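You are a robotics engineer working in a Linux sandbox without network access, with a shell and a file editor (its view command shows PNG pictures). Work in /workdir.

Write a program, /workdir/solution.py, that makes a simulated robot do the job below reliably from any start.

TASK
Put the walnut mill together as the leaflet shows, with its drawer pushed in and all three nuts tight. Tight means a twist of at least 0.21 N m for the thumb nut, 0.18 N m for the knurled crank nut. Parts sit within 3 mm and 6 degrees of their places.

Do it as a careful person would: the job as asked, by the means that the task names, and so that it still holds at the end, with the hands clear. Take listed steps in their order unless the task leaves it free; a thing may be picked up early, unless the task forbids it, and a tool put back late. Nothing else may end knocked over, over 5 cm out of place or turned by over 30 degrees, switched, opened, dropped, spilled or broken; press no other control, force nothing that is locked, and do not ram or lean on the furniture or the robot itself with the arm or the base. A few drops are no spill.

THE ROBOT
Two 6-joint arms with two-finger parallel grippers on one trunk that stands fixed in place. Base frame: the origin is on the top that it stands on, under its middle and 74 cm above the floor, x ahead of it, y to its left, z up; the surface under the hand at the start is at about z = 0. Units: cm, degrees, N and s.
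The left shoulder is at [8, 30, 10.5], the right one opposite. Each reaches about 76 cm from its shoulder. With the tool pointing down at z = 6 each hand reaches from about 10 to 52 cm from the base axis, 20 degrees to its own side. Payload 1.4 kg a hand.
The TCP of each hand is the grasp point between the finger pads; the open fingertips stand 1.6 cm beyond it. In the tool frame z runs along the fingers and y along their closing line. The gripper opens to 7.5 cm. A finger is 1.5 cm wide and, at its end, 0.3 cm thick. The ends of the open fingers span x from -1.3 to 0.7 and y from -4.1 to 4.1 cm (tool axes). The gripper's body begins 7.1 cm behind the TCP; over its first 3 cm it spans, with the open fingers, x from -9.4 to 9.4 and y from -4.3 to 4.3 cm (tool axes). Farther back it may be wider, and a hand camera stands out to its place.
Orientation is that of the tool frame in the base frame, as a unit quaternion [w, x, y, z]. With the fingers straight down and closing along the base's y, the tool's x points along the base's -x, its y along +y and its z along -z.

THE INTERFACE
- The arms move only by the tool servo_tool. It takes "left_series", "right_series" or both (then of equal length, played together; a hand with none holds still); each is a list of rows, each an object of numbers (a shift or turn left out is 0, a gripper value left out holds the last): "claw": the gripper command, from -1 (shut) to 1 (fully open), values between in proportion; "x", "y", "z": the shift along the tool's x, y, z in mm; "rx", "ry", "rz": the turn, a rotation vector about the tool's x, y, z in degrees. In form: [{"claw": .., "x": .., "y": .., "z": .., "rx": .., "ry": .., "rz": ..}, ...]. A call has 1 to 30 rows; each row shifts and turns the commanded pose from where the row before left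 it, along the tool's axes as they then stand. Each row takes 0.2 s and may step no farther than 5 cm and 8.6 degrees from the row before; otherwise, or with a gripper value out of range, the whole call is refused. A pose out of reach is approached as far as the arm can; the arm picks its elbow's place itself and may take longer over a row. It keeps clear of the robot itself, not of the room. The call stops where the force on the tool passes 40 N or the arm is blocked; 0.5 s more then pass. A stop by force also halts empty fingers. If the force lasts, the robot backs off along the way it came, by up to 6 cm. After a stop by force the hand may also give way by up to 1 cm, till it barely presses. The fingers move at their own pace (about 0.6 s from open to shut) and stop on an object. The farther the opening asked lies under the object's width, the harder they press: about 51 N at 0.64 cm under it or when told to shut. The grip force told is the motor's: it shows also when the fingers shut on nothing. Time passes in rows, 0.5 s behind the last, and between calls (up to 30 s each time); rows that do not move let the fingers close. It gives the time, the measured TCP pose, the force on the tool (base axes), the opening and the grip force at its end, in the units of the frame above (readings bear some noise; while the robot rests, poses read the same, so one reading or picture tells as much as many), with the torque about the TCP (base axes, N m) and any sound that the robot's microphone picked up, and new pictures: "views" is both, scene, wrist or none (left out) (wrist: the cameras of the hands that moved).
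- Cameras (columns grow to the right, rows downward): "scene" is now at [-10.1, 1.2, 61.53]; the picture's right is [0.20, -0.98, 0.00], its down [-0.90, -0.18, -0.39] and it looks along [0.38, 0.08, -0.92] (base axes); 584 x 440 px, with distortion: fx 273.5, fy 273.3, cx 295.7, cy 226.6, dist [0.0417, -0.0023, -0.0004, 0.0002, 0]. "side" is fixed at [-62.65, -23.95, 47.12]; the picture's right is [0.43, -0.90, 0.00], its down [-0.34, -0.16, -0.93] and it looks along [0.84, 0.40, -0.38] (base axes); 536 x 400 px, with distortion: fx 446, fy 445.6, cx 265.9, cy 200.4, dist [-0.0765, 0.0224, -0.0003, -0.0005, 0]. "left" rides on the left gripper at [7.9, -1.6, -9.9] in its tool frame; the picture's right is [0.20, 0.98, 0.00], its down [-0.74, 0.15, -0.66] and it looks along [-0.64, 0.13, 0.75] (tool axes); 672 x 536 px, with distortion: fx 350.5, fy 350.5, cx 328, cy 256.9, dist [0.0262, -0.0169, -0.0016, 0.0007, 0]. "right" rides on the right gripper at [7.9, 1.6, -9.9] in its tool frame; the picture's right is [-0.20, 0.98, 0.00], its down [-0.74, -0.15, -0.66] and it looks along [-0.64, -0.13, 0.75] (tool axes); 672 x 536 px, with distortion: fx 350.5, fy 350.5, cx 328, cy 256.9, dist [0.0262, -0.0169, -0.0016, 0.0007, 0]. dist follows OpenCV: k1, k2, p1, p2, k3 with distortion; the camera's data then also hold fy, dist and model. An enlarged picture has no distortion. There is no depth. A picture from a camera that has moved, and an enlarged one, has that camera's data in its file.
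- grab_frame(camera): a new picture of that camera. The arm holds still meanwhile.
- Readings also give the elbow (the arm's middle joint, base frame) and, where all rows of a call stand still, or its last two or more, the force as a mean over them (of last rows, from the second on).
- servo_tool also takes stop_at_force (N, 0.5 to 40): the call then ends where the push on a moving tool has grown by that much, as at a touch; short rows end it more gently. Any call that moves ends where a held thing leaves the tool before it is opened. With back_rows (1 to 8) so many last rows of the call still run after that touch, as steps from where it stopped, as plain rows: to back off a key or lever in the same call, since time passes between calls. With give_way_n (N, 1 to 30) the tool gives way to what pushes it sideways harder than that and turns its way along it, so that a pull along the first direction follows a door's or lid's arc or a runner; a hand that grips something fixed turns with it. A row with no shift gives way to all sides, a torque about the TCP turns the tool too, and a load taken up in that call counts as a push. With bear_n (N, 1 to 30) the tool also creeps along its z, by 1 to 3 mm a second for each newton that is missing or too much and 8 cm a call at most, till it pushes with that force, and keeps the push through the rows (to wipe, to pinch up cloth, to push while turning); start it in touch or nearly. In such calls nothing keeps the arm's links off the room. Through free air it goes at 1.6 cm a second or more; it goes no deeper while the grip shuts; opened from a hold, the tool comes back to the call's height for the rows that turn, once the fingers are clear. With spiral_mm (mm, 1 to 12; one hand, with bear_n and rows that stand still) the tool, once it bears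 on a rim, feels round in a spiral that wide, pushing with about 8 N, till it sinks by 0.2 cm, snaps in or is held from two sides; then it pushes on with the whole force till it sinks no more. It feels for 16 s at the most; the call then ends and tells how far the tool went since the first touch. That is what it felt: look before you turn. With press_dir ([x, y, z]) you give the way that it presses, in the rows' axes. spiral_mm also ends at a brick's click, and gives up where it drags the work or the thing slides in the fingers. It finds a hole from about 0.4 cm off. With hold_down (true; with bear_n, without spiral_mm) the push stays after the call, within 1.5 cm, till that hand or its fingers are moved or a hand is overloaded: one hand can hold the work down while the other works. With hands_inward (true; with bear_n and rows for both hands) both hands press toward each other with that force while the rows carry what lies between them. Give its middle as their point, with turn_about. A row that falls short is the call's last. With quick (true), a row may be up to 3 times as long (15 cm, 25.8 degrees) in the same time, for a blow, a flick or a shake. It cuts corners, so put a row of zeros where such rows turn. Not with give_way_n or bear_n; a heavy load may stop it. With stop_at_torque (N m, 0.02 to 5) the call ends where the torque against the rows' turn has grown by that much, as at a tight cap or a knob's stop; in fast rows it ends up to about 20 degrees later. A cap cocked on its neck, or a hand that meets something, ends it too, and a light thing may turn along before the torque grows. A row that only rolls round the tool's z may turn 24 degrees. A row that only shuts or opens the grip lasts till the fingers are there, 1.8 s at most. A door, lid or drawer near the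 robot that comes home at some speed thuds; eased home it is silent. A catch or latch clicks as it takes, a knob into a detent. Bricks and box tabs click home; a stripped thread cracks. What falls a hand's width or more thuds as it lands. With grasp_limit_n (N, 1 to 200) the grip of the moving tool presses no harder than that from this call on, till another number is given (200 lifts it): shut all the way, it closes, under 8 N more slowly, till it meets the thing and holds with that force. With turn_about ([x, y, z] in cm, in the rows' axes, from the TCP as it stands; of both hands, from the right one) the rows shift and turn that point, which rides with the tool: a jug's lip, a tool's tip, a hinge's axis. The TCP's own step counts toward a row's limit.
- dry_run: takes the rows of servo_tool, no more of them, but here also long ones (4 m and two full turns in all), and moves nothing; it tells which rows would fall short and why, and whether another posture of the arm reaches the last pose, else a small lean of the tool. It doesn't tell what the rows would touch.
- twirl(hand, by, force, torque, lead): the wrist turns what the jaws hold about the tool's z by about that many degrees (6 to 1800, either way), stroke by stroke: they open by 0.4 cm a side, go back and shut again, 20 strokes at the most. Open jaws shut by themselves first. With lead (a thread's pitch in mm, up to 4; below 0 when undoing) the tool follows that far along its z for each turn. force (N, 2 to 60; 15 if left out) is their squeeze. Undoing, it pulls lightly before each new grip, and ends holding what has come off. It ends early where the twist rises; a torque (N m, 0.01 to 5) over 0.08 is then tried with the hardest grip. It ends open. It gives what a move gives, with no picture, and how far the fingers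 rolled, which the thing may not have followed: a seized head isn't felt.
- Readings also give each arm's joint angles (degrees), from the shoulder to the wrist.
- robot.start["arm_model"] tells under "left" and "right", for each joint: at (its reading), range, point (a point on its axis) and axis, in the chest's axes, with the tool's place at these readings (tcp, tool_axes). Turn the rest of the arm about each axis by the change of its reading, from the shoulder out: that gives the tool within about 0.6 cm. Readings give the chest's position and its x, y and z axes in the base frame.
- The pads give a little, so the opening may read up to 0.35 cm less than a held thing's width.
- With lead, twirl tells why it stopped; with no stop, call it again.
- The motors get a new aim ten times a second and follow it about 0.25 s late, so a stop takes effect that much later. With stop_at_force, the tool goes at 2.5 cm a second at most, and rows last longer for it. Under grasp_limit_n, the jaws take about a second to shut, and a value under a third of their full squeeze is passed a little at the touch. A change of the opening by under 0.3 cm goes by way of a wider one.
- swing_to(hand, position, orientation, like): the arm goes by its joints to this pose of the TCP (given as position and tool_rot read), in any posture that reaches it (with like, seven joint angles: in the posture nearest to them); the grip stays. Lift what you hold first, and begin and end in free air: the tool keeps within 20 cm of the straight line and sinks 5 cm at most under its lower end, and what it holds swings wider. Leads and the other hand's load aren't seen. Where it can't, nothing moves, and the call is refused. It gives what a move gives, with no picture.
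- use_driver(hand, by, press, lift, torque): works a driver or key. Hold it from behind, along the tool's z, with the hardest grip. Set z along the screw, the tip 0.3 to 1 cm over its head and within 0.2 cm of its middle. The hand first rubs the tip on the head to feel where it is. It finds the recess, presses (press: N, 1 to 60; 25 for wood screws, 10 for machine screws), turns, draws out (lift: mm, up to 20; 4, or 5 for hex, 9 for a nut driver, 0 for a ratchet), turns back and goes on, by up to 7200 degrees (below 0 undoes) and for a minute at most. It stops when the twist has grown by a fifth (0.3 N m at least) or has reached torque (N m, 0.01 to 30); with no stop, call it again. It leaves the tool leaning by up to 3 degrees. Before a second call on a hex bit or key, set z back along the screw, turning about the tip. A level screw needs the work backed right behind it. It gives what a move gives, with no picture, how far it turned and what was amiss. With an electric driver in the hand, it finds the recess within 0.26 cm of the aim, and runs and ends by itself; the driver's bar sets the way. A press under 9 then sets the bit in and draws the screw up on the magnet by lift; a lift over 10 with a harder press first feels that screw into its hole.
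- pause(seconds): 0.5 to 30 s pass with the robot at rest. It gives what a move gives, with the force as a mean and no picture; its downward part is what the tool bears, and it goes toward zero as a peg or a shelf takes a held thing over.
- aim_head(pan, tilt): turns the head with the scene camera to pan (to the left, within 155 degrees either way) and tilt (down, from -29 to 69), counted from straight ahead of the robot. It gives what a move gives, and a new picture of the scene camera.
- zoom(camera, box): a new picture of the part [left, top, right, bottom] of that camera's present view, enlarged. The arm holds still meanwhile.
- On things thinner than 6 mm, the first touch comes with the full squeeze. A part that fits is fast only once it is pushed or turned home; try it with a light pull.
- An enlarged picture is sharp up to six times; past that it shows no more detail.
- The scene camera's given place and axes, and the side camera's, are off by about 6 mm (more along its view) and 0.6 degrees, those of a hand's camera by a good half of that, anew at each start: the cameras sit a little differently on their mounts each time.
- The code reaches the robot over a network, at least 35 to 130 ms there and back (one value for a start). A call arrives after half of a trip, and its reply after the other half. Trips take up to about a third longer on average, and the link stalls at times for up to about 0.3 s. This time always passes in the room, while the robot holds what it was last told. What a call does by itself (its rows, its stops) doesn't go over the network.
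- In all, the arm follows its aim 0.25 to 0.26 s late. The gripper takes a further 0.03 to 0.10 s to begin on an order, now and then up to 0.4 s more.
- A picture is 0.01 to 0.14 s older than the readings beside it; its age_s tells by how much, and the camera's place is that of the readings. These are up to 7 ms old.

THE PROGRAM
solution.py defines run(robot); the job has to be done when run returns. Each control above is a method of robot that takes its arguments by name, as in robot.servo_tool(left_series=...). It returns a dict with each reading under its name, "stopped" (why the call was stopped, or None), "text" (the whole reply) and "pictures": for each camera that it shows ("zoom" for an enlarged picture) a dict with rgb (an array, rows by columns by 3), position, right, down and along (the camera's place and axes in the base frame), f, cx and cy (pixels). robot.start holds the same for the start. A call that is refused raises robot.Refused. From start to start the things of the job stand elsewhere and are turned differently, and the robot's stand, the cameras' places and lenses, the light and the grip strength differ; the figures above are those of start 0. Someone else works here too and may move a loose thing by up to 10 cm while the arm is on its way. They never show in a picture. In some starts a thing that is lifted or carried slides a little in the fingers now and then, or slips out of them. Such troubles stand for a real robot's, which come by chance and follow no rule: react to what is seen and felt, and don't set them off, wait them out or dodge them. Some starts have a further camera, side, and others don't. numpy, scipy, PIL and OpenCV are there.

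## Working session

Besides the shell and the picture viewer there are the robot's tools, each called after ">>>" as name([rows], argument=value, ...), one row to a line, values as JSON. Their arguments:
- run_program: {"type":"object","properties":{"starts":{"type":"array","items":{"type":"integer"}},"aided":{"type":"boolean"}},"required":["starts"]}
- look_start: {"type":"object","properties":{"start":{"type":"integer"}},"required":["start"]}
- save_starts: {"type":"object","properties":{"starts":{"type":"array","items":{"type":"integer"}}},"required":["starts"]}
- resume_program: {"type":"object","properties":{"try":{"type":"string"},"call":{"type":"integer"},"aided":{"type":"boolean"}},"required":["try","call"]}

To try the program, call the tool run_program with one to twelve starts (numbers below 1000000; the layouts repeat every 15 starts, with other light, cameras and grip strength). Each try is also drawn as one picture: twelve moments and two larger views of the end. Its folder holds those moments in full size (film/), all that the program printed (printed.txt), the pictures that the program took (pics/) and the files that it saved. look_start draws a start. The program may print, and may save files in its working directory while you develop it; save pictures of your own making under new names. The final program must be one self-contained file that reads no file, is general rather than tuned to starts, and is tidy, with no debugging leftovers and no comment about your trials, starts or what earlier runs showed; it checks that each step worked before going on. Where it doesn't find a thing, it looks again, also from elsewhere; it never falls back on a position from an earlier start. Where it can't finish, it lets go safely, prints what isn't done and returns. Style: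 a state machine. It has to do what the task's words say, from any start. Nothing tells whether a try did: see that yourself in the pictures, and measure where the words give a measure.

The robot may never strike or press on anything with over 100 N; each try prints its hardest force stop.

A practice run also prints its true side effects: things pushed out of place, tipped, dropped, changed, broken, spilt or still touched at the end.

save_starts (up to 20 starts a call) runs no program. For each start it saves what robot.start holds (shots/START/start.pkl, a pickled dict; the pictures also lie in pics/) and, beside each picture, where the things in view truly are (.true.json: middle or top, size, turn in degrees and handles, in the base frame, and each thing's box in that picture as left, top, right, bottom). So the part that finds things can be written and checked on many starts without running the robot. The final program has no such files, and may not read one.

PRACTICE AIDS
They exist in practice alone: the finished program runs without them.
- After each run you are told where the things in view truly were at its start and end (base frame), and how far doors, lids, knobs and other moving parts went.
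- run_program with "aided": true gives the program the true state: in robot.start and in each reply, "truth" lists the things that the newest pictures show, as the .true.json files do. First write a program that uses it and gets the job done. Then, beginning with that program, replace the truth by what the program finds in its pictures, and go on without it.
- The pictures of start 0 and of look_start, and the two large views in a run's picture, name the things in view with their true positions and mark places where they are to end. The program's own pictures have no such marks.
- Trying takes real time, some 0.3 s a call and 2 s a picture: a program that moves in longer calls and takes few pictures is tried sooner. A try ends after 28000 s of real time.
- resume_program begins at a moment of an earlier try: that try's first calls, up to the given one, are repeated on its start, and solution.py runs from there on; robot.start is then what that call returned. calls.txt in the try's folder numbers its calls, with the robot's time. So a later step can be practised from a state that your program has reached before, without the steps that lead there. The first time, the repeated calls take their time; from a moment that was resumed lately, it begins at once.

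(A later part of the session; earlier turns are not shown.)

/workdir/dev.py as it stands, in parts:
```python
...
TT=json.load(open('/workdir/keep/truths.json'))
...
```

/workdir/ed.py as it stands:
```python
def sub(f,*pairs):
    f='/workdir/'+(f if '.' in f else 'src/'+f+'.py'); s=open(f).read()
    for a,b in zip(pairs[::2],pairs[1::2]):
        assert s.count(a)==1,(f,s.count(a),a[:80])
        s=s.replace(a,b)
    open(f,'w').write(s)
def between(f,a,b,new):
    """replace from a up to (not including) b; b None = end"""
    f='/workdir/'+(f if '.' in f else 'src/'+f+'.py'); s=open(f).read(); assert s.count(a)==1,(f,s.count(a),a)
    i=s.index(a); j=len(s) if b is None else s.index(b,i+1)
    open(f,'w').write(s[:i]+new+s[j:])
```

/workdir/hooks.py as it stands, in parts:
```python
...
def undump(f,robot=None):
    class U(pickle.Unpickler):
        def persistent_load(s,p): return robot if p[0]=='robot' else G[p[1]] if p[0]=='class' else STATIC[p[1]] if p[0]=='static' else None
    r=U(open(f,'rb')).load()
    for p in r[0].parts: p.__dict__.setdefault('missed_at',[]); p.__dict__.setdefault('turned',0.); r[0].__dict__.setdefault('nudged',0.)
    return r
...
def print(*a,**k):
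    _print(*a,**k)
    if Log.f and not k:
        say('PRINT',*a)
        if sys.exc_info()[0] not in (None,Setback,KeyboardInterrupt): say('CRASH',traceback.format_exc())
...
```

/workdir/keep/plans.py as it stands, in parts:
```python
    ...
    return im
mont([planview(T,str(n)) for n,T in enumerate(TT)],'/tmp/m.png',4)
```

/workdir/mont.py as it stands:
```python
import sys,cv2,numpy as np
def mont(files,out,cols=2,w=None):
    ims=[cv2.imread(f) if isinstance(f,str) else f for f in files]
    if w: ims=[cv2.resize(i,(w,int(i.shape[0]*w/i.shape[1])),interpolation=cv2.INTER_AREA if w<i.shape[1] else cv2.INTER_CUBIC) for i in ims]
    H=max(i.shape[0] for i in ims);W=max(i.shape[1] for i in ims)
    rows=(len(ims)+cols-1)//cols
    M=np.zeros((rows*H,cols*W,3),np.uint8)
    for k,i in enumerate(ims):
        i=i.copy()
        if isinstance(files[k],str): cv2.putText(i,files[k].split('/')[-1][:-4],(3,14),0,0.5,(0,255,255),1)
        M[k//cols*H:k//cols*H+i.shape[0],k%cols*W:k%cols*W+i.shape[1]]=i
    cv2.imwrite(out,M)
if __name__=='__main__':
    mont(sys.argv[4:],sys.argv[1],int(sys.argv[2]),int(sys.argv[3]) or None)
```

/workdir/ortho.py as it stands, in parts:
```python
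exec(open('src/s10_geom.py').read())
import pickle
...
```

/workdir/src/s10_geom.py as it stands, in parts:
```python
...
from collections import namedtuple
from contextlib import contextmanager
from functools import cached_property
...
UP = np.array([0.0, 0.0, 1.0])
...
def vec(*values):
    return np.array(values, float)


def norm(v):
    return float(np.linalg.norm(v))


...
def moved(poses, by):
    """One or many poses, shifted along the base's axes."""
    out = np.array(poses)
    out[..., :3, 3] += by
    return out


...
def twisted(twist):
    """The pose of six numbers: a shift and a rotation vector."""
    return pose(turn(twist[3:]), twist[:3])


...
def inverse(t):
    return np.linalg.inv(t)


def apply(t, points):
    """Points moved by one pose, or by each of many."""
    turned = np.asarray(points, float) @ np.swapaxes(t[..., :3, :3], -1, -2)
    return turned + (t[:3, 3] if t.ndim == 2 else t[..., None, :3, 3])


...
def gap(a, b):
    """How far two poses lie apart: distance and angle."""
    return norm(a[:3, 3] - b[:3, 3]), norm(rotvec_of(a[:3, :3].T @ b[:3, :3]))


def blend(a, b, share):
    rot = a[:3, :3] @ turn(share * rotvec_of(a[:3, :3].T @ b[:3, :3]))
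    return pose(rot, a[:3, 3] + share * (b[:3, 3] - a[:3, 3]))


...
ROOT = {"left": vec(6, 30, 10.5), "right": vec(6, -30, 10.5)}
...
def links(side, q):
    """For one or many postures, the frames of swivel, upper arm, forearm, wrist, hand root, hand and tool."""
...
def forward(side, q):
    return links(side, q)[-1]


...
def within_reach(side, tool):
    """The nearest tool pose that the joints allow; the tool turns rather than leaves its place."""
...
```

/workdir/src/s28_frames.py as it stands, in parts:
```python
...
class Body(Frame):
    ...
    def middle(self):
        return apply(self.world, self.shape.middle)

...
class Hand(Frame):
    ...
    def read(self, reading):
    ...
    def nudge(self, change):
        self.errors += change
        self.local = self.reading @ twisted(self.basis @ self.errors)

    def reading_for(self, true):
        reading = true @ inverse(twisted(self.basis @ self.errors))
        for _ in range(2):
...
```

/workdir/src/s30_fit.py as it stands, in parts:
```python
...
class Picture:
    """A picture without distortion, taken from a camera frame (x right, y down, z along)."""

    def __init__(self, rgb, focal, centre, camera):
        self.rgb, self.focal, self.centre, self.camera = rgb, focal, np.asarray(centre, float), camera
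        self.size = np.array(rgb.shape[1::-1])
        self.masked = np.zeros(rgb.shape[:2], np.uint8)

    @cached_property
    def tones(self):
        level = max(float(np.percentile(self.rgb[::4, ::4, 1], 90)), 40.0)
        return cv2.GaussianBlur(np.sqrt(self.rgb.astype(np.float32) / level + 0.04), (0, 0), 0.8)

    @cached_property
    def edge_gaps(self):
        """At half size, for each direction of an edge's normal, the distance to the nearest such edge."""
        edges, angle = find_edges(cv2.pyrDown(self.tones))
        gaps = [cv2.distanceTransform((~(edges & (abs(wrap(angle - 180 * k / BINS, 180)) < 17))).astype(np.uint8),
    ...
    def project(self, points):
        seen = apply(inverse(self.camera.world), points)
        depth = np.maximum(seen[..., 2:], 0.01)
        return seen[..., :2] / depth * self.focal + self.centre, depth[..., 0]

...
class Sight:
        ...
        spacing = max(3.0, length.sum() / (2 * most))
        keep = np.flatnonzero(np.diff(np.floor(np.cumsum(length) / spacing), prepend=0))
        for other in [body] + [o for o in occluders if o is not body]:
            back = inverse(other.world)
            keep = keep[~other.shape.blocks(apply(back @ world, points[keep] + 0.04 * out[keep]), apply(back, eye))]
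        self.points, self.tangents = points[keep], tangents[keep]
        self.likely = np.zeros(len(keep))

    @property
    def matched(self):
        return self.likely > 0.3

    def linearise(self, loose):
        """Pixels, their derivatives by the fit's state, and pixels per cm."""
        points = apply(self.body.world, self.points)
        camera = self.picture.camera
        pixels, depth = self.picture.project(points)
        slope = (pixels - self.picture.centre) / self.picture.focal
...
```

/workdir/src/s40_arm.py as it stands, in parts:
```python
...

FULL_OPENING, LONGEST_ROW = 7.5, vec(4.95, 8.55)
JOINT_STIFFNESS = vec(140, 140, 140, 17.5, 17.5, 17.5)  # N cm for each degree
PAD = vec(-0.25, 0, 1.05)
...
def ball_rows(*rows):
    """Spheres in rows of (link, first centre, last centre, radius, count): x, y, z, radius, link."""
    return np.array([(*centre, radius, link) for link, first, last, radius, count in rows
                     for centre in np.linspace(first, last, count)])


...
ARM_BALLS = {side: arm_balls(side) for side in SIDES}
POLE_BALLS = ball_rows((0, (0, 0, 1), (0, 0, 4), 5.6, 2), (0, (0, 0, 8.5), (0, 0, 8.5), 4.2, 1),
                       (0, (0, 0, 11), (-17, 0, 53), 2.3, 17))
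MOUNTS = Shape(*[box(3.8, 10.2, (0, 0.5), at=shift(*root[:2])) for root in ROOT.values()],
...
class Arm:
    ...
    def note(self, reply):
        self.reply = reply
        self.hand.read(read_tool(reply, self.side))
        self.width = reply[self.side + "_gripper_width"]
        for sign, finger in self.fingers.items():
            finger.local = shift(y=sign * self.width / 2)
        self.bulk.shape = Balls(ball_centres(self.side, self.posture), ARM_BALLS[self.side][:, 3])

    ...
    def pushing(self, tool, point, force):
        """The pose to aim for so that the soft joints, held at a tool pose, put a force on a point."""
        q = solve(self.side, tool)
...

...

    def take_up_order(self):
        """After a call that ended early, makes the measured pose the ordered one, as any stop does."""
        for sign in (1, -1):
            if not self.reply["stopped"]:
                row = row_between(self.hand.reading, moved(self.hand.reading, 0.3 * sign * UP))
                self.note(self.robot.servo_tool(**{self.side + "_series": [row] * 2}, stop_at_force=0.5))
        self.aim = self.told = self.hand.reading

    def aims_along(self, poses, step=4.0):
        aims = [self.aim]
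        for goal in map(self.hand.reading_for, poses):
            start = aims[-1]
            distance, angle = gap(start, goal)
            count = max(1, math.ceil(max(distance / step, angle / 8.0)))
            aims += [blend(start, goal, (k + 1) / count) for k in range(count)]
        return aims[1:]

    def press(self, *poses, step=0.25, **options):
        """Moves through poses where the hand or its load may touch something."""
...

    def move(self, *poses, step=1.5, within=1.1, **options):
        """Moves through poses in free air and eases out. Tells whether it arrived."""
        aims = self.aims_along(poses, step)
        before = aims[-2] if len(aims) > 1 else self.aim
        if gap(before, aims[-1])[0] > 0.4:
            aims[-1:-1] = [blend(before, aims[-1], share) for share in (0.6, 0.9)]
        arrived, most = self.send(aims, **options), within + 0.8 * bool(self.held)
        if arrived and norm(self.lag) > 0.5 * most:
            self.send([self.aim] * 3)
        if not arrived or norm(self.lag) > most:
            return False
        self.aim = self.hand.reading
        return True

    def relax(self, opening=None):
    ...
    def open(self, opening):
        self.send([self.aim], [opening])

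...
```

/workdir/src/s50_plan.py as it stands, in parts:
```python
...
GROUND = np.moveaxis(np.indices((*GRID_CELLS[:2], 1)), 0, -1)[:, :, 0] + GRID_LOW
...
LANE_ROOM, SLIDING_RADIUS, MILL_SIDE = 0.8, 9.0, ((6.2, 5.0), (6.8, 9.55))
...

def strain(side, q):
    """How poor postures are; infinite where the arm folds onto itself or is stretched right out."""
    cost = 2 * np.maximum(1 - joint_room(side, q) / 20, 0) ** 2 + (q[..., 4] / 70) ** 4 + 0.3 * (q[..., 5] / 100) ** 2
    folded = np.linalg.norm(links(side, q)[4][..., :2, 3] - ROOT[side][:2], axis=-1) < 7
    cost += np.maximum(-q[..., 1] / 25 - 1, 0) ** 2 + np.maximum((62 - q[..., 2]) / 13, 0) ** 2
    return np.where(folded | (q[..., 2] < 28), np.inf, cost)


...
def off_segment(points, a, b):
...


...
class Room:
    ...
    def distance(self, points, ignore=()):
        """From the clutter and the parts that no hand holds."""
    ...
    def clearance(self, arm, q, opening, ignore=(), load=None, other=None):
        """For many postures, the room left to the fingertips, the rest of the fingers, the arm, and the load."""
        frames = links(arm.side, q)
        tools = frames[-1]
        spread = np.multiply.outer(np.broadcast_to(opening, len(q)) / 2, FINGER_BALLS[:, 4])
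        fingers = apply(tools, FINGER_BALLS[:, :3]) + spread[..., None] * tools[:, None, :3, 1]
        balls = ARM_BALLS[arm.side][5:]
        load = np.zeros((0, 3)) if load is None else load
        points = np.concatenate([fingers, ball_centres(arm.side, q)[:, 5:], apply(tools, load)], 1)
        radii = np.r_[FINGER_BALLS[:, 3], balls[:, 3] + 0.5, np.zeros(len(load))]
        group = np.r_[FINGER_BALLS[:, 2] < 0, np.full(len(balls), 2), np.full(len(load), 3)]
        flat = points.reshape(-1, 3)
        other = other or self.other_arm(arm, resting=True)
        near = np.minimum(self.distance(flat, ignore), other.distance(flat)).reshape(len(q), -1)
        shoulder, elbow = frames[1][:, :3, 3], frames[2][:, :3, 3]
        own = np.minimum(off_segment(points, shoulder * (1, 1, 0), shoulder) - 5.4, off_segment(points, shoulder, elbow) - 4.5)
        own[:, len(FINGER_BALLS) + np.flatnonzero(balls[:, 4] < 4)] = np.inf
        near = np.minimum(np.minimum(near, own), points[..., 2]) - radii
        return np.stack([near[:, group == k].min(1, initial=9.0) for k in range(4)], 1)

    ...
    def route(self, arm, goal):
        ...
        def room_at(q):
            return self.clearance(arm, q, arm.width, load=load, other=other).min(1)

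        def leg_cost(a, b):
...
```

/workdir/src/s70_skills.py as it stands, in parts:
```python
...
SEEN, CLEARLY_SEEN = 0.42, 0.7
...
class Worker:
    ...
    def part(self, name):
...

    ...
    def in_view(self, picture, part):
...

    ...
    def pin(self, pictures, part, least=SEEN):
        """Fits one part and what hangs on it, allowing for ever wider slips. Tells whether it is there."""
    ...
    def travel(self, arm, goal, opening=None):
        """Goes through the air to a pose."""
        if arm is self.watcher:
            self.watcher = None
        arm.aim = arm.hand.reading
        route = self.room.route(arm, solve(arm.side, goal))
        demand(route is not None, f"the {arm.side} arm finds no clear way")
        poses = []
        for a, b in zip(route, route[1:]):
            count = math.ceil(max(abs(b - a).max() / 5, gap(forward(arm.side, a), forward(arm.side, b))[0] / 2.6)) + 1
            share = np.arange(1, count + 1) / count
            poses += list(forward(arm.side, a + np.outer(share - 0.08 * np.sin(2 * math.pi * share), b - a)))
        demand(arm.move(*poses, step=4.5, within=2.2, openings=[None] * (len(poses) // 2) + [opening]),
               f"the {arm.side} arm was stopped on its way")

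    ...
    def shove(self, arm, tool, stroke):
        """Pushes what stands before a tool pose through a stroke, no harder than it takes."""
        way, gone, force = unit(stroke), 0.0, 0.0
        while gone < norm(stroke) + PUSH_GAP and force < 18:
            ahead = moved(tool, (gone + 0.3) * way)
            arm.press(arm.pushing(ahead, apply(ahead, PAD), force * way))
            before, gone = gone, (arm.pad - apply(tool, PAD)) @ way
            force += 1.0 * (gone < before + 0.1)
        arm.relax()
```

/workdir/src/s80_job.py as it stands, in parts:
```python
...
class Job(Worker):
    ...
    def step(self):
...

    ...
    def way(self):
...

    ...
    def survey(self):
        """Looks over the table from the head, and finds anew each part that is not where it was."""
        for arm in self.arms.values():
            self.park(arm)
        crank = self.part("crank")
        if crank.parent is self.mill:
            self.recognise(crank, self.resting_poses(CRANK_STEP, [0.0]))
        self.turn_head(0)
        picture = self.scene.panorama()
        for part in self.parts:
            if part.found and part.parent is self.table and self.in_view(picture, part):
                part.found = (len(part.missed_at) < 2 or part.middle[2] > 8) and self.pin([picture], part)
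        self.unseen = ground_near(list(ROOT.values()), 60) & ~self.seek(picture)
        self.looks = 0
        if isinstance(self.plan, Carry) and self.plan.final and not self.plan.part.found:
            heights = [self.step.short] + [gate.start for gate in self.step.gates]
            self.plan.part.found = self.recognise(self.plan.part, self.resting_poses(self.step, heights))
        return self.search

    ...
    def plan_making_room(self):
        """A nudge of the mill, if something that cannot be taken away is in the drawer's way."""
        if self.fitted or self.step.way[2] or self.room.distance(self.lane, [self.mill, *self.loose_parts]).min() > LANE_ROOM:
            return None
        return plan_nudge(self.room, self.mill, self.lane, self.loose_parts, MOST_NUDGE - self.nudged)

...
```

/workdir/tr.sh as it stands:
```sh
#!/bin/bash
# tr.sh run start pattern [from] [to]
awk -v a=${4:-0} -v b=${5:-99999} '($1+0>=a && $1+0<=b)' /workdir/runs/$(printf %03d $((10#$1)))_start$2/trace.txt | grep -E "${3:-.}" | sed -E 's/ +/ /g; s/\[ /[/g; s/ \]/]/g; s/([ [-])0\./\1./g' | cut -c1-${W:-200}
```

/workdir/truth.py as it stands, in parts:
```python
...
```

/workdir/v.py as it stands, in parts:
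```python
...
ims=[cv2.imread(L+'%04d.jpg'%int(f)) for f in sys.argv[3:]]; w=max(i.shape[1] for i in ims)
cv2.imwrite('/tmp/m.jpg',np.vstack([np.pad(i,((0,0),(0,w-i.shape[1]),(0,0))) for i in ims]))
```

```bash
cd /workdir; cat exp/x8.py 2>/dev/null | head -40; cat > /tmp/e.py <<'E'
from ed import *
sub('s28_frames',
'''        self.local = self.reading @ twisted(self.basis @ self.errors)

''','''        self.local = self.reading @ twisted(self.basis @ self.errors)
        vars(self).pop("misreading", None)

''',
'''    @property
    def misreading''','''    @cached_property
    def misreading''')
sub('s50_plan',
'''def strain(side, q):''','''def wrist_out(side, q):
    """How far the wrist stands out from the swivel's axis, on which the arm's posture is not defined."""
    frames = links(side, q)
    return ((frames[4][..., :3, 3] - ROOT[side]) * frames[0][..., :3, 0]).sum(-1)


def strain(side, q):''',
'''    folded = np.linalg.norm(links(side, q)[4][..., :2, 3] - ROOT[side][:2], axis=-1) < 7
''','',
'np.where(folded | (q','np.where((wrist_out(side, q) < 7) | (q',
'''        near = np.minimum(np.minimum(near, own), points[..., 2]) - radii
''','''        as_read = apply(forward(arm.side, q + arm.hand.misreading) @ inverse(tools), points)  # The robot's guard goes by this.
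        pole = off_segment(as_read, *POLE_ENDS) - POLE_RADIUS
        near = np.min([near, own, pole, points[..., 2]], 0) - radii
''',
'''            return self.clearance(arm, q, arm.width, load=load, other=other).min(1)
''','''            room = self.clearance(arm, q, arm.width, load=load, other=other).min(1)
            return np.minimum(room, wrist_out(arm.side, q + arm.hand.misreading) - 4)
''')
sub('s40_arm',
'''FULL_OPENING, LONGEST_ROW = 7.5, vec(4.95, 8.55)''','''FULL_OPENING, LONGEST_ROW, MOST_SAG = 7.5, vec(4.95, 8.55), vec(1.6, 3.5)''',
'''POLE_BALLS = ball_rows((0, (0, 0, 1), (0, 0, 4), 5.6, 2), (0, (0, 0, 8.5), (0, 0, 8.5), 4.2, 1),
                       (0, (0, 0, 11), (-17, 0, 53), 2.3, 17))''',
'''POLE_ENDS, POLE_RADIUS = (vec(0, 0, 11), vec(-17, 0, 53)), 2.3
POLE_BALLS = ball_rows((0, UP, 4 * UP, 5.6, 2), (0, 8.5 * UP, 8.5 * UP, 4.2, 1), (0, *POLE_ENDS, POLE_RADIUS, 17))''',
'''        self.aim = self.hand.reading
        return True
''','''        self.allow_for_sag()
        return True
''')
between('s40_arm','    def take_up_order','    def aims_along','''    def take_up_order(self):
        """After a call that ended early, the motors' order is unknown: orders the pose at which the arm stands."""
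        self.aim = self.told = within_reach(self.side, self.hand.reading)
        x, y, z, w = Rotation.from_matrix(self.told[:3, :3]).as_quat().tolist()
        with suppress(self.robot.Refused):
            self.note(self.robot.swing_to(hand=self.side, position=self.told[:3, 3].tolist(), orientation=[w, x, y, z],
                                          like=list(self.reply[self.side + "_joint angles"])))

    def allow_for_sag(self):
        """Puts the lag down to weight and friction, as far as these can go, so that later orders make up for it."""
        self.aim = blend(self.told, self.hand.reading, 1 / max(1, *gap(self.told, self.hand.reading) / MOST_SAG))

''')
sub('s10_geom','from contextlib import contextmanager','from contextlib import contextmanager, suppress')
sub('s70_skills',
'''        arm.aim = arm.hand.reading
        route =''','''        arm.allow_for_sag()
        route =''',
'''        arm.aim = arm.hand.reading
        arm.move(moved(tool, way_out''','''        arm.allow_for_sag()
        arm.move(moved(tool, way_out''',
'''            arm.aim = arm.hand.reading
            self.settle''','''            arm.allow_for_sag()
            self.settle''',
'''            arm.press(arm.pushing(ahead, apply(ahead, PAD), force * way))
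''','''            if not arm.press(arm.pushing(ahead, apply(ahead, PAD), force * way)):
                break
''')
sub('s80_job',
'''        if self.fitted or self.step.way[2] or self.room.distance(self.lane, [self.mill, *self.loose_parts]).min() > LANE_ROOM:
            return None
''','''        enough = min(0.5 * self.setbacks - 0.7, LANE_ROOM / 2)
        if self.fitted or self.step.way[2] or self.room.distance(self.lane, [self.mill, *self.loose_parts]).min() > enough:
            return None
''')
E
PYTHONPATH=. python3 /tmp/e.py; grep -n "fft" src/*.py; cat src/s30_fit.py
```

```text
def x8(s,R):
    a=s.arms['right']; side='right'
    def sync(tag):
        r=a.reply; t=r['clock']; T=a.hand.reading
        try:
            a.note(R.swing_to(hand=side,position=r[side+'_position'],orientation=r[side+'_tool_rot'],like=r[side+'_joint angles']))
            print(tag,'swing dt %.1f'%(a.reply['clock']-t),np.round(gap(T,a.hand.reading),2),a.reply['stopped'],[l for l in a.reply['text'].split('\n') if not l.startswith(('left','right_','right j','clock','chest','head'))])
        except R.Refused as e: print(tag,'refused',e)
        a.aim=a.told=T
    def probe(tag):
        o=[]
        for q in ((20,-20,85,60,0,0),(-20,-25,80,70,10,20),(10,-30,100,50,-10,-20)):
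            a.send(a.aims_along([forward(side,vec(*q))],3.)); a.send([a.aim]*3); o.append(np.round(gap(a.told,a.hand.reading),2))
        print(tag,*o)
    Arm.take_up_order=lambda s:None
    probe('first'); sync('free'); probe('after free')
    T=a.hand.reading; ok=a.send([T@rot_y(8*k) for k in range(1,20)]); print(ok)
    Arm.order_for=lambda s,aim:aim
    probe('x'); T=a.hand.reading; ok=a.send([moved(T,UP*3.5*k) for k in range(1,14)]); print(ok,a.reply['text'][:200]); sync('short'); probe('after short')
    T=tool_pose(vec(33,-28,8),0,45); a.send(a.aims_along([T],3.),[0.]); ok=a.send(a.aims_along([moved(T,-UP*20)],.5)); print(ok,a.reply['stopped'],a.hand.place,a.reply['right_ft_force']); sync('blocked'); a.send(a.aims_along([T],1.)); probe('after blocked')
src/s10_geom.py:9:from scipy import fft, ndimage


# ----------------------------------------------------------------------------
# Fitting the models' edges to pictures.
# ----------------------------------------------------------------------------

BINS = 12


class Picture:
    """A picture without distortion, taken from a camera frame (x right, y down, z along)."""

    def __init__(self, rgb, focal, centre, camera):
        self.rgb, self.focal, self.centre, self.camera = rgb, focal, np.asarray(centre, float), camera
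        self.size = np.array(rgb.shape[1::-1])
        self.masked = np.zeros(rgb.shape[:2], np.uint8)

    @cached_property
    def tones(self):
        level = max(float(np.percentile(self.rgb[::4, ::4, 1], 90)), 40.0)
        return cv2.GaussianBlur(np.sqrt(self.rgb.astype(np.float32) / level + 0.04), (0, 0), 0.8)

    @cached_property
    def edge_gaps(self):
        """At half size, for each direction of an edge's normal, the distance to the nearest such edge."""
        edges, angle = find_edges(cv2.pyrDown(self.tones))
        gaps = [cv2.distanceTransform((~(edges & (abs(wrap(angle - 180 * k / BINS, 180)) < 17))).astype(np.uint8),
                                      cv2.DIST_L2, 3) for k in range(BINS)]
        return np.minimum(2 * np.array(gaps), 500)

    def project(self, points):
        seen = apply(inverse(self.camera.world), points)
        depth = np.maximum(seen[..., 2:], 0.01)
        return seen[..., :2] / depth * self.focal + self.centre, depth[..., 0]

    def shows(self, pixels, border=3):
        inside = ((pixels > border) & (pixels < self.size - 1 - border)).all(-1)
        at = pixels[inside].round().astype(int)
        inside[inside] = self.masked[at[:, 1], at[:, 0]] == 0
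        return inside


def find_edges(tones):
    """Thin edges above the picture's own grain, and the direction of the gradient."""
    dx, dy = cv2.Sobel(tones, cv2.CV_32F, 1, 0) / 8, cv2.Sobel(tones, cv2.CV_32F, 0, 1) / 8
    xx, yy, xy = (dx * dx).mean(2), (dy * dy).mean(2), (dx * dy).mean(2)
    angle = 0.5 * np.arctan2(2 * xy, xx - yy)
    strength = np.sqrt(np.hypot(xx - yy, 2 * xy))
    floor = 10000 * float(np.clip(2.2 * np.percentile(strength[::2, ::2], 40), 0.004, 0.009))
    edges = cv2.Canny((10000 * strength * np.cos(angle)).astype(np.int16),
                      (10000 * strength * np.sin(angle)).astype(np.int16), floor, 2 * floor, L2gradient=True)
    return edges > 0, np.degrees(angle)


class Sight:
    """The edge points of one body that one picture should show."""

    def __init__(self, picture, body, occluders, most=420):
        self.picture, self.body = picture, body
        world, eye = body.world, picture.camera.place
        points, tangents, out = body.shape.edges(apply(inverse(world), eye))
        pixels, depth = picture.project(apply(world, points))
        length = np.linalg.norm(picture.project(apply(world, points + EDGE_STEP * tangents))[0] - pixels, axis=1)
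        length = np.minimum(length, 40) * (picture.shows(pixels) & (depth > 2))
        spacing = max(3.0, length.sum() / (2 * most))
        keep = np.flatnonzero(np.diff(np.floor(np.cumsum(length) / spacing), prepend=0))
        for other in [body] + [o for o in occluders if o is not body]:
            back = inverse(other.world)
            keep = keep[~other.shape.blocks(apply(back @ world, points[keep] + 0.04 * out[keep]), apply(back, eye))]
        self.points, self.tangents = points[keep], tangents[keep]
        self.likely = np.zeros(len(keep))

    @property
    def matched(self):
        return self.likely > 0.3

    def linearise(self, loose):
        """Pixels, their derivatives by the fit's state, and pixels per cm."""
        points = apply(self.body.world, self.points)
        camera = self.picture.camera
        pixels, depth = self.picture.project(points)
        slope = (pixels - self.picture.centre) / self.picture.focal
        axes = camera.world[:3, :3].T
        scale = self.picture.focal / depth
        by_point = (axes[None, :2] - slope[..., None] * axes[2]) * scale[:, None, None]
        by_twist = np.concatenate([by_point, np.radians(np.cross(points[:, None], by_point))], 2)
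        twists = sum((self.body.hangs_on(frame) - camera.hangs_on(frame)) * twist_map(inverse(frame.world)) @ spread
                     for frame, spread in loose.items())
        return pixels, by_twist @ twists, scale

    def normals(self):
        world = self.body.world
        along = (self.picture.project(apply(world, self.points + 0.01 * self.tangents))[0]
                 - self.picture.project(apply(world, self.points))[0])
        along /= np.linalg.norm(along, axis=1, keepdims=True) + 1e-12
        return np.stack([-along[:, 1], along[:, 0]], 1)

    def probe(self, pixels, reach):
        """Notes the picture's edges across each model edge: their offsets and how marked they are."""
        self.origin, self.normal = pixels, self.normals()
        along = np.stack([self.normal[:, 1], -self.normal[:, 0]], 1)
        steps = np.arange(-reach - 2, reach + 3)
        line = pixels[:, None] + steps[:, None] * self.normal[:, None]
        profile = np.mean([cv2.remap(self.picture.tones, (line + k * along[:, None]).astype(np.float32), None,
                                     cv2.INTER_LINEAR, borderMode=cv2.BORDER_REPLICATE)
                           for k in (-3, -1.5, 0, 1.5, 3)], 0)
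        slope = np.sqrt(((profile[:, 2:] - profile[:, :-2]) ** 2).mean(2)) / 2
        before, here, after = slope[:, :-2], slope[:, 1:-1], slope[:, 2:]
        grain = float(np.clip(4 * np.percentile(slope, 35), 0.006, 0.02))
        marked = ((here > before) & (here >= after)) * here ** 3 / (here ** 3 + grain ** 3)
        marked *= (here / (here.max(1, keepdims=True) + 1e-9)) ** 0.4
        offset = steps[2:-2] + np.clip(0.5 * (after - before) / np.maximum(2 * here - before - after, 1e-9), -1, 1)
        best = np.argsort(-marked, axis=1)[:, :4]
        self.offset, self.marked = np.take_along_axis(offset, best, 1), np.take_along_axis(marked, best, 1)

    def match(self, pixels, width):
        """For each point, how far off the likeliest edge lies. Notes how likely it is."""
        miss = self.offset - ((pixels - self.origin) * self.normal).sum(1)[:, None]
        likely = self.marked * np.exp(-0.5 * (miss / width[:, None]) ** 2)
        pick = np.arange(len(miss)), likely.argmax(1)
        self.likely = likely[pick]
        return miss[pick]


class Fit:
    """Moves the frames, within their doubt, until the bodies' edges lie on the pictures' edges."""

    def __init__(self, pairs, occluders=()):
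        self.pairs, self.occluders = pairs, occluders
        self.belief = pairs[0][1].belief
        frames = [f for f in self.belief.slots if any(b.hangs_on(f) != p.camera.hangs_on(f) for p, b in pairs)]
        self.prior = self.belief.covariance.copy()
        spread, self.gain = self.belief.freedom(frames)
        self.loose = dict(zip(frames, spread.reshape(len(frames), 6, -1)))
        self.first = {frame: frame.local.copy() for frame in frames}
        self.state = np.zeros(spread.shape[1])
        self.firmness = np.eye(len(self.state))
        self.look()

    def look(self):
        sights = [Sight(picture, body, self.occluders) for picture, body in self.pairs]
        self.sights = [s for s in sights if len(s.points) > 3]

    def set_state(self, state):
        self.state = state
        for frame, spread in self.loose.items():
            frame.local = self.first[frame] @ twisted(spread @ state)

    def undo(self):
        for frame in self.loose:
            frame.local = self.first[frame]
        return self

    def accept(self):
        self.undo()
        self.belief.covariance = self.prior
        self.belief.update(self.gain, self.state, np.linalg.inv(self.firmness))
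        return self

    def search(self, count=1500):
        """Anneals a cloud of guesses on the edge distances, then refines the best of them."""
        terms = []
        for sight in self.sights:
            pixels, slopes, _ = sight.linearise(self.loose)
            normal = sight.normals()
            bins = np.round(np.arctan2(normal[:, 1], normal[:, 0]) * BINS / math.pi).astype(int) % BINS
            some = slice(None, None, 1 + sum(len(s.points) for s in self.sights) // 260)
            terms.append((sight.picture.edge_gaps, pixels[some], slopes[some], bins[some]))
        if not terms:
            return self
        slopes = np.concatenate([t[2] for t in terms]).reshape(-1, len(self.state))
        stiffness, axes = np.linalg.eigh(2 * slopes.T @ slopes / len(slopes))
        axes, stiffness = axes[:, stiffness > 1], stiffness[stiffness > 1]
        width = max(math.sqrt(stiffness.sum()) / 3.5, 3.0)
        here = self.state @ axes
        cloud = RANDOM.normal(size=(2 * count, len(stiffness))) * 1.2 - here
        cloud[0] = 0
        while len(stiffness):
            score = -0.004 * ((cloud + here) ** 2).sum(1)
            for gaps, pixels, slope, bins in terms:
                shifts = cloud @ (slope @ axes).reshape(-1, len(stiffness)).T
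                at = (pixels + shifts.reshape(len(cloud), -1, 2)) / 2 + 0.5
                column = np.clip(at[..., 0].astype(int), 0, gaps.shape[2] - 1)
                row = np.clip(at[..., 1].astype(int), 0, gaps.shape[1] - 1)
                score += (1 / (1 + (gaps[bins, row, column] / width) ** 2)).sum(1) * 2 / len(slopes)
            cloud = np.tile(cloud[np.argsort(-score)[:count // 15]], (15, 1))
            if width < 2.5:
                break
            width *= 0.7
            scatter = RANDOM.normal(size=cloud.shape) / np.sqrt(stiffness / (0.8 * width) ** 2 + 3)
            cloud[count // 15:] += scatter[count // 15:]
        self.set_state(self.state + axes @ cloud[0])
        self.look()
        return self.refine()

    def refine(self, widths=(6.0, 3.0, 1.5)):
        for width in widths:
            for step in range(4):
                self.firmness, pull = np.eye(len(self.state)), -self.state
                for sight in self.sights:
                    pixels, slopes, scale = sight.linearise(self.loose)
                    if step == 0:
                        sight.probe(pixels, int(2.5 * width) + 3)
                    miss = sight.match(pixels, np.hypot(width * 0.85 ** step, 0.012 * scale))
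                    weight = sight.likely / (sight.likely + 0.2) / (2 * np.hypot(0.6, 0.02 * scale)) ** 2
                    rows = np.einsum("nc,nck->nk", sight.normal, slopes)
                    self.firmness += rows.T @ (rows * weight[:, None])
                    pull = pull + rows.T @ (weight * miss)
                self.set_state(self.state + np.linalg.solve(self.firmness, pull))
        return self

    def matches(self, body=None, picture=None):
        """For each expected edge point on a body and what hangs on it, whether it was found."""
        return [found for s in self.sights if (body is None or s.body.hangs_on(body)) and picture in (None, s.picture)
                for found in s.matched]

    def support(self, *of):
        matches = self.matches(*of)
        return np.count_nonzero(matches) / (len(matches) + 5)


def agreement(sights):
    return sum(s.likely.sum() for s in sights) / (sum(len(s.likely) for s in sights) + 5)


def find_turn(pictures, part, occluders):
    """Turns an almost round part about its axis until its marks lie on the pictures' edges."""
    shape, period = part.kind.marks
    marks, first, scores = Body(shape, part), part.local, []
    angles = wrap(np.arange(0, period, 3.0), period)
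    for angle in angles:
        part.local = first @ rot_z(angle)
        sights = [sight for sight in (Sight(picture, marks, occluders, 60) for picture in pictures) if len(sight.points) > 3]
        for sight in sights:
            pixels, depth = sight.picture.project(apply(marks.world, sight.points))
            sight.probe(pixels, 6)
            sight.match(pixels, np.hypot(1.0, 0.025 * sight.picture.focal / depth))
        scores.append(agreement(sights))
    part.local = first
    if max(scores) > scores[0] + 0.04:
        part.local = first @ rot_z(angles[np.argmax(scores)])
        part.loosen(0.03, (0.5, 0.5, 3.0))
    return part.local is not first
```

```bash
cd /workdir; grep -n "PRINT" runs/032_start53/trace.txt | cut -c1-120; cat keep/feas2.py
```

```text
108:160 PRINT choose: no burr ring is to be seen
351:456 PRINT insert: the spindle does not go on
694:872 PRINT fetch: the thumb nut is not where it was
708:898 PRINT fetch: the thumb nut is not where it was
718:920 PRINT fetch: the thumb nut is not where it was
728:941 PRINT fetch: the thumb nut is not where it was
739:963 PRINT fetch: the thumb nut is not where it was
741:963 PRINT until 7 2214
exec(open('/workdir/keep/feas.py').read().split("if __name__")[0])
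cv2.setNumThreads(1)
F=[]
for d in sorted(glob.glob('/workdir/runs/0[23]*')):
    f=sorted(glob.glob(d+'/ck/*_choose.pkl'))
    if f and int(f[0].split('/')[-1][:4])<200: F.append(f[0])
F=list({int(f.split('start')[1].split('/')[0]):f for f in F}.items())
rng=np.random.default_rng(int(sys.argv[1]))
for rep in range(3):
  for n,f in sorted(F,key=lambda x:x[0]%15):
    try:
        s,_=undump(f); s.room.set_clutter(s.room.heights); t0=time.time(); o=''
        if rep:
            sh=rng.normal(size=3)*(.45,.45,0)
            for p in s.parts: p.put(s.table,moved(p.world,sh+rng.normal(size=3)*(.1,.1,0)))
            o=str(sh)
        print(n%15,n,o,feas(s),f'{time.time()-t0:.0f}s',flush=True)
    except Exception as e: print(n,'ERR',repr(e)[:200],flush=True)
```

```bash
cd /workdir; sed -i 's/from scipy import fft, ndimage/from scipy import ndimage/' src/s10_geom.py; W=230 ./tr.sh 32 53 'FIND|LOOK|STATE|PRINT' 855 925; W=230 ./tr.sh 32 53 'FIND' 0 855
```

```text
865 LOOK True 4 thumb n=0.79 base=0.54 .9/0.7/0.7 dhand [-.11 .02 -.1] dlocal [-.05 .02 .14 -.55 -.25 .] true-est [-.16 -.63 -.16] tilt 0/0.6
865 STATE advance thumb nut t=2028 cpu=200 
865 STATE choose thumb nut t=2028 cpu=200 
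865 STATE fetch thumb nut t=2030 cpu=202 thumb nut right cost 5.1 final True w 2.96 pad [. . 1.1] q [59. 53. 60. 31. -27. -30.] -> [74. 22. 73. 40. -7. -7.]
869 LOOK True 1 thumb n=0.75 base=0.63 .8/0.8/0.7 dhand [.32 -.32 -.02] dlocal [-.05 -. .01 -.06 -.04 .9] true-est [.06 -.9 .03] tilt 0/0.9
872 LOOK False 4 thumb n=0.09 .0/0.1 dhand [.05 -.07 -.] dlocal [. . -. . . -.05] true-est [3.05 -9.9 .03] tilt 0/0.9
872 PRINT fetch: the thumb nut is not where it was
872 STATE recover thumb nut t=2045 cpu=204 
875 STATE survey thumb nut t=2048 cpu=204 
887 STATE search thumb nut t=2066 cpu=207 
893 STATE choose thumb nut t=2076 cpu=208 
893 STATE fetch thumb nut t=2079 cpu=211 thumb nut left cost 11.6 final True w 2.96 pad [. . 1.1] q [-2. 4. 127. 55. 35. 100.] -> [-49. -45. 120. 72. -13. -20.]
898 LOOK False 4 thumb n=0.06 .3/0.0/0.1 dhand [.06 .07 .05] dlocal [. -. -. -. -. -.] true-est [4.55 -7.81 .03] tilt 0/0.9
898 PRINT fetch: the thumb nut is not where it was
898 STATE recover thumb nut t=2091 cpu=213 
898 STATE survey thumb nut t=2091 cpu=213 
910 STATE search thumb nut t=2108 cpu=216 
916 STATE choose thumb nut t=2118 cpu=216 
916 STATE fetch thumb nut t=2124 cpu=221 thumb nut left cost 11.4 final False w 2.96 pad [-. . 1.1] q [-3. 9. 122. 54. 10. -62.] -> [-71. 33. 87. 60. -10. 89.]
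920 LOOK False 4 thumb n=0.07 .0/0.0/0.1 dhand [. .06 -.09] dlocal [-. -. . -. . -.02] true-est [4.55 -7.81 .03] tilt 0/0.9
920 PRINT fetch: the thumb nut is not where it was
920 STATE recover thumb nut t=2134 cpu=222 
920 STATE survey thumb nut t=2134 cpu=222 
27 FIND base True pre 1.15 ['1.15/0.84 e0.5 T0'] [16.21 14.23 9.43]
28 FIND leaflet True pre 1.29 ['1.29/0.99 e0.3 T1'] [62.35 21.94 13.27]
29 FIND drawer True pre 1.32 ['1.31/0.95 e0.5 T0'] [24.07 35.42 2.22]
30 FIND block True pre 1.32 ['1.26/0.88 e1.0 T0'] [40.65 8.01 1.5]
31 FIND bridge True pre 1.28 ['1.31/0.97 e1.0 T0'] [39.09 -6.36 .5]
32 FIND crank True pre 1.25 ['1.25/0.90 e0.8 T0'] [13.7 -7.66 2.23]
33 FIND hopper True pre .93 ['0.86/0.79 e1.4 T0'] [45.92 56.71 2.73]
34 FIND spindle True pre 1.15 ['1.12/0.80 e1.2 T97'] [43.87 23.29 1.01]
34 FIND burr ring False pre .45 [] 
35 FIND bushing True pre 1.19 ['1.27/0.97 e1.2 T0'] [40.35 41.41 1.06]
36 FIND thumb nut True pre 1.12 ['1.18/0.88 e1.1 T0'] [47.35 12.9 .7]
37 FIND thumb nut True pre 1.11 ['1.16/0.90 e1.0 T0'] [31.51 24.27 .69]
38 FIND crank nut True pre 1.07 ['1.18/0.85 e1.1 T0'] [53.79 -1.65 .7]
64 FIND burr ring False pre .56 ['0.56/0.60 e54.4 T90', '0.62/0.64 e58.3 T90'] 
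75 FIND burr ring False pre .54 [] 
86 FIND burr ring False pre .47 [] 
88 FIND burr ring False pre .09 [] 
90 FIND burr ring False pre .49 [] 
92 FIND burr ring False pre .34 [] 
95 FIND burr ring False pre .00 [] 
98 FIND burr ring False pre .56 ['0.66/0.98 e66.8 T95'] 
100 FIND burr ring False pre .49 [] 
102 FIND burr ring False pre .32 [] 
105 FIND burr ring False pre .34 [] 
174 FIND burr ring False pre .27 [] 
185 FIND burr ring False pre .29 [] 
196 FIND burr ring False pre .30 [] 
198 FIND burr ring False pre .21 [] 
200 FIND burr ring False pre .22 [] 
202 FIND burr ring False pre .00 [] 
205 FIND burr ring True pre 1.05 ['1.09/0.78 e1.1 T0'] [5.94 54.16 .96]
```

```bash
cd /workdir; cat > /tmp/e.py <<'E'
from ed import *
sub('s80_job',
'''            if part.found and part.parent is self.table and self.in_view(picture, part):
                part.found = (len(part.missed_at) < 2 or part.middle[2] > 8) and self.pin([picture], part)
''','''            if part.found and part.parent is self.table:
                misses = len(part.missed_at) * (part.middle[2] < 8)
                part.found = self.pin([picture], part, SEEN + 0.3 * misses) if self.in_view(picture, part) else not misses
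''')
E
PYTHONPATH=. python3 /tmp/e.py; cat > /tmp/a.py <<'E'
exec(open('dev.py').read())
ims=[]
for f in sorted(glob.glob('runs/032_start53/ck/*_search.pkl'))[:19]:
    s,_=undump(f); blind=s.unseen&s.top
    blind[blind]=np.min([b.distance(GROUND[blind]+UP) for b in s.occluders],0)>1.5
    im=np.zeros(blind.shape+(3,),np.uint8); im[s.top]=(90,90,90); im[blind]=(0,0,255); im[int(5.9+30),int(54+85)]=(0,255,0)
    im=cv2.resize(im[::-1,::-1],None,fx=1.6,fy=1.6,interpolation=0); cv2.putText(im,f.split('/')[-1][:4]+' %d'%blind.sum(),(2,14),0,.5,(0,255,255)); ims.append(im)
ims+= [0*ims[0]]*(20-len(ims))
cv2.imwrite('/tmp/m.png',np.vstack([np.hstack(ims[i:i+5]) for i in range(0,20,5)]))
E
python3 /tmp/a.py
```

```text
(no output)
```

View /tmp/m.png

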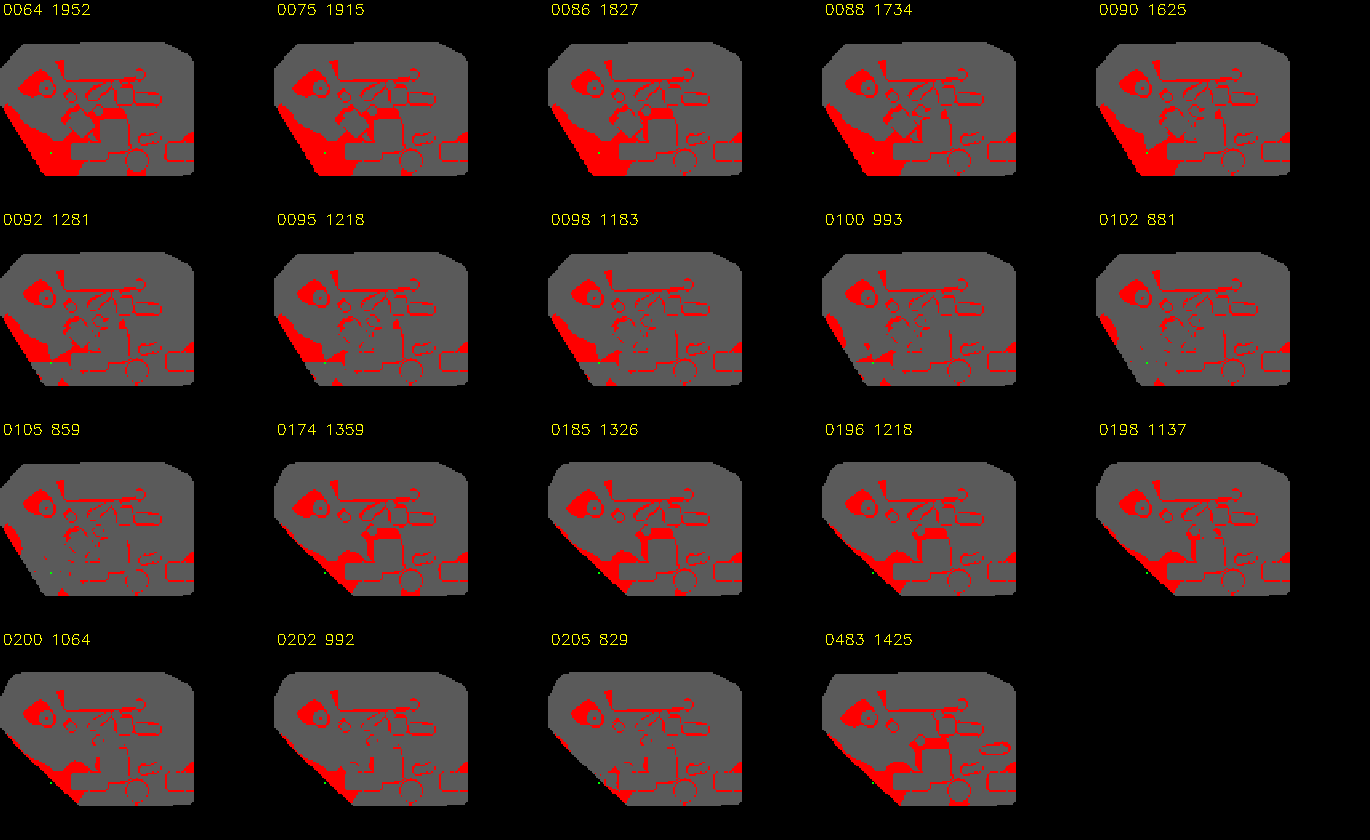

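```bash
cd /workdir; cat > /tmp/a.py <<'E'
exec(open('dev.py').read())
ims=[]
for f in sorted(glob.glob('runs/032_start53/look/*_seek.pkl')):
    n=int(f.split('/')[-1][:4])
    if not (n in(86,) or 89<n<106 or 203<n<206): continue
    s,P=undump(f); px,d=P.project(vec(5.5,53.2,1)); im=P.rgb[...,::-1].copy()
    cv2.circle(im,tuple(int(v) for v in np.clip(px,-999,9999)),int(5*P.focal/d),(0,255,0),2); im=cv2.resize(im,(448,357)); cv2.putText(im,str(n),(2,14),0,.5,(0,255,255)); ims.append(im)
ims+= [0*ims[0]]*(9-len(ims))
cv2.imwrite('/tmp/m.jpg',np.vstack([np.hstack(ims[i:i+3]) for i in range(0,9,3)]))
print([ (t['name'],t['centre']) for t in TT[8] if 'ring' in t['name']])
E
python3 /tmp/a.py
```

```text
[('burr ring', [6.6, 53.3, 1.0])]
```

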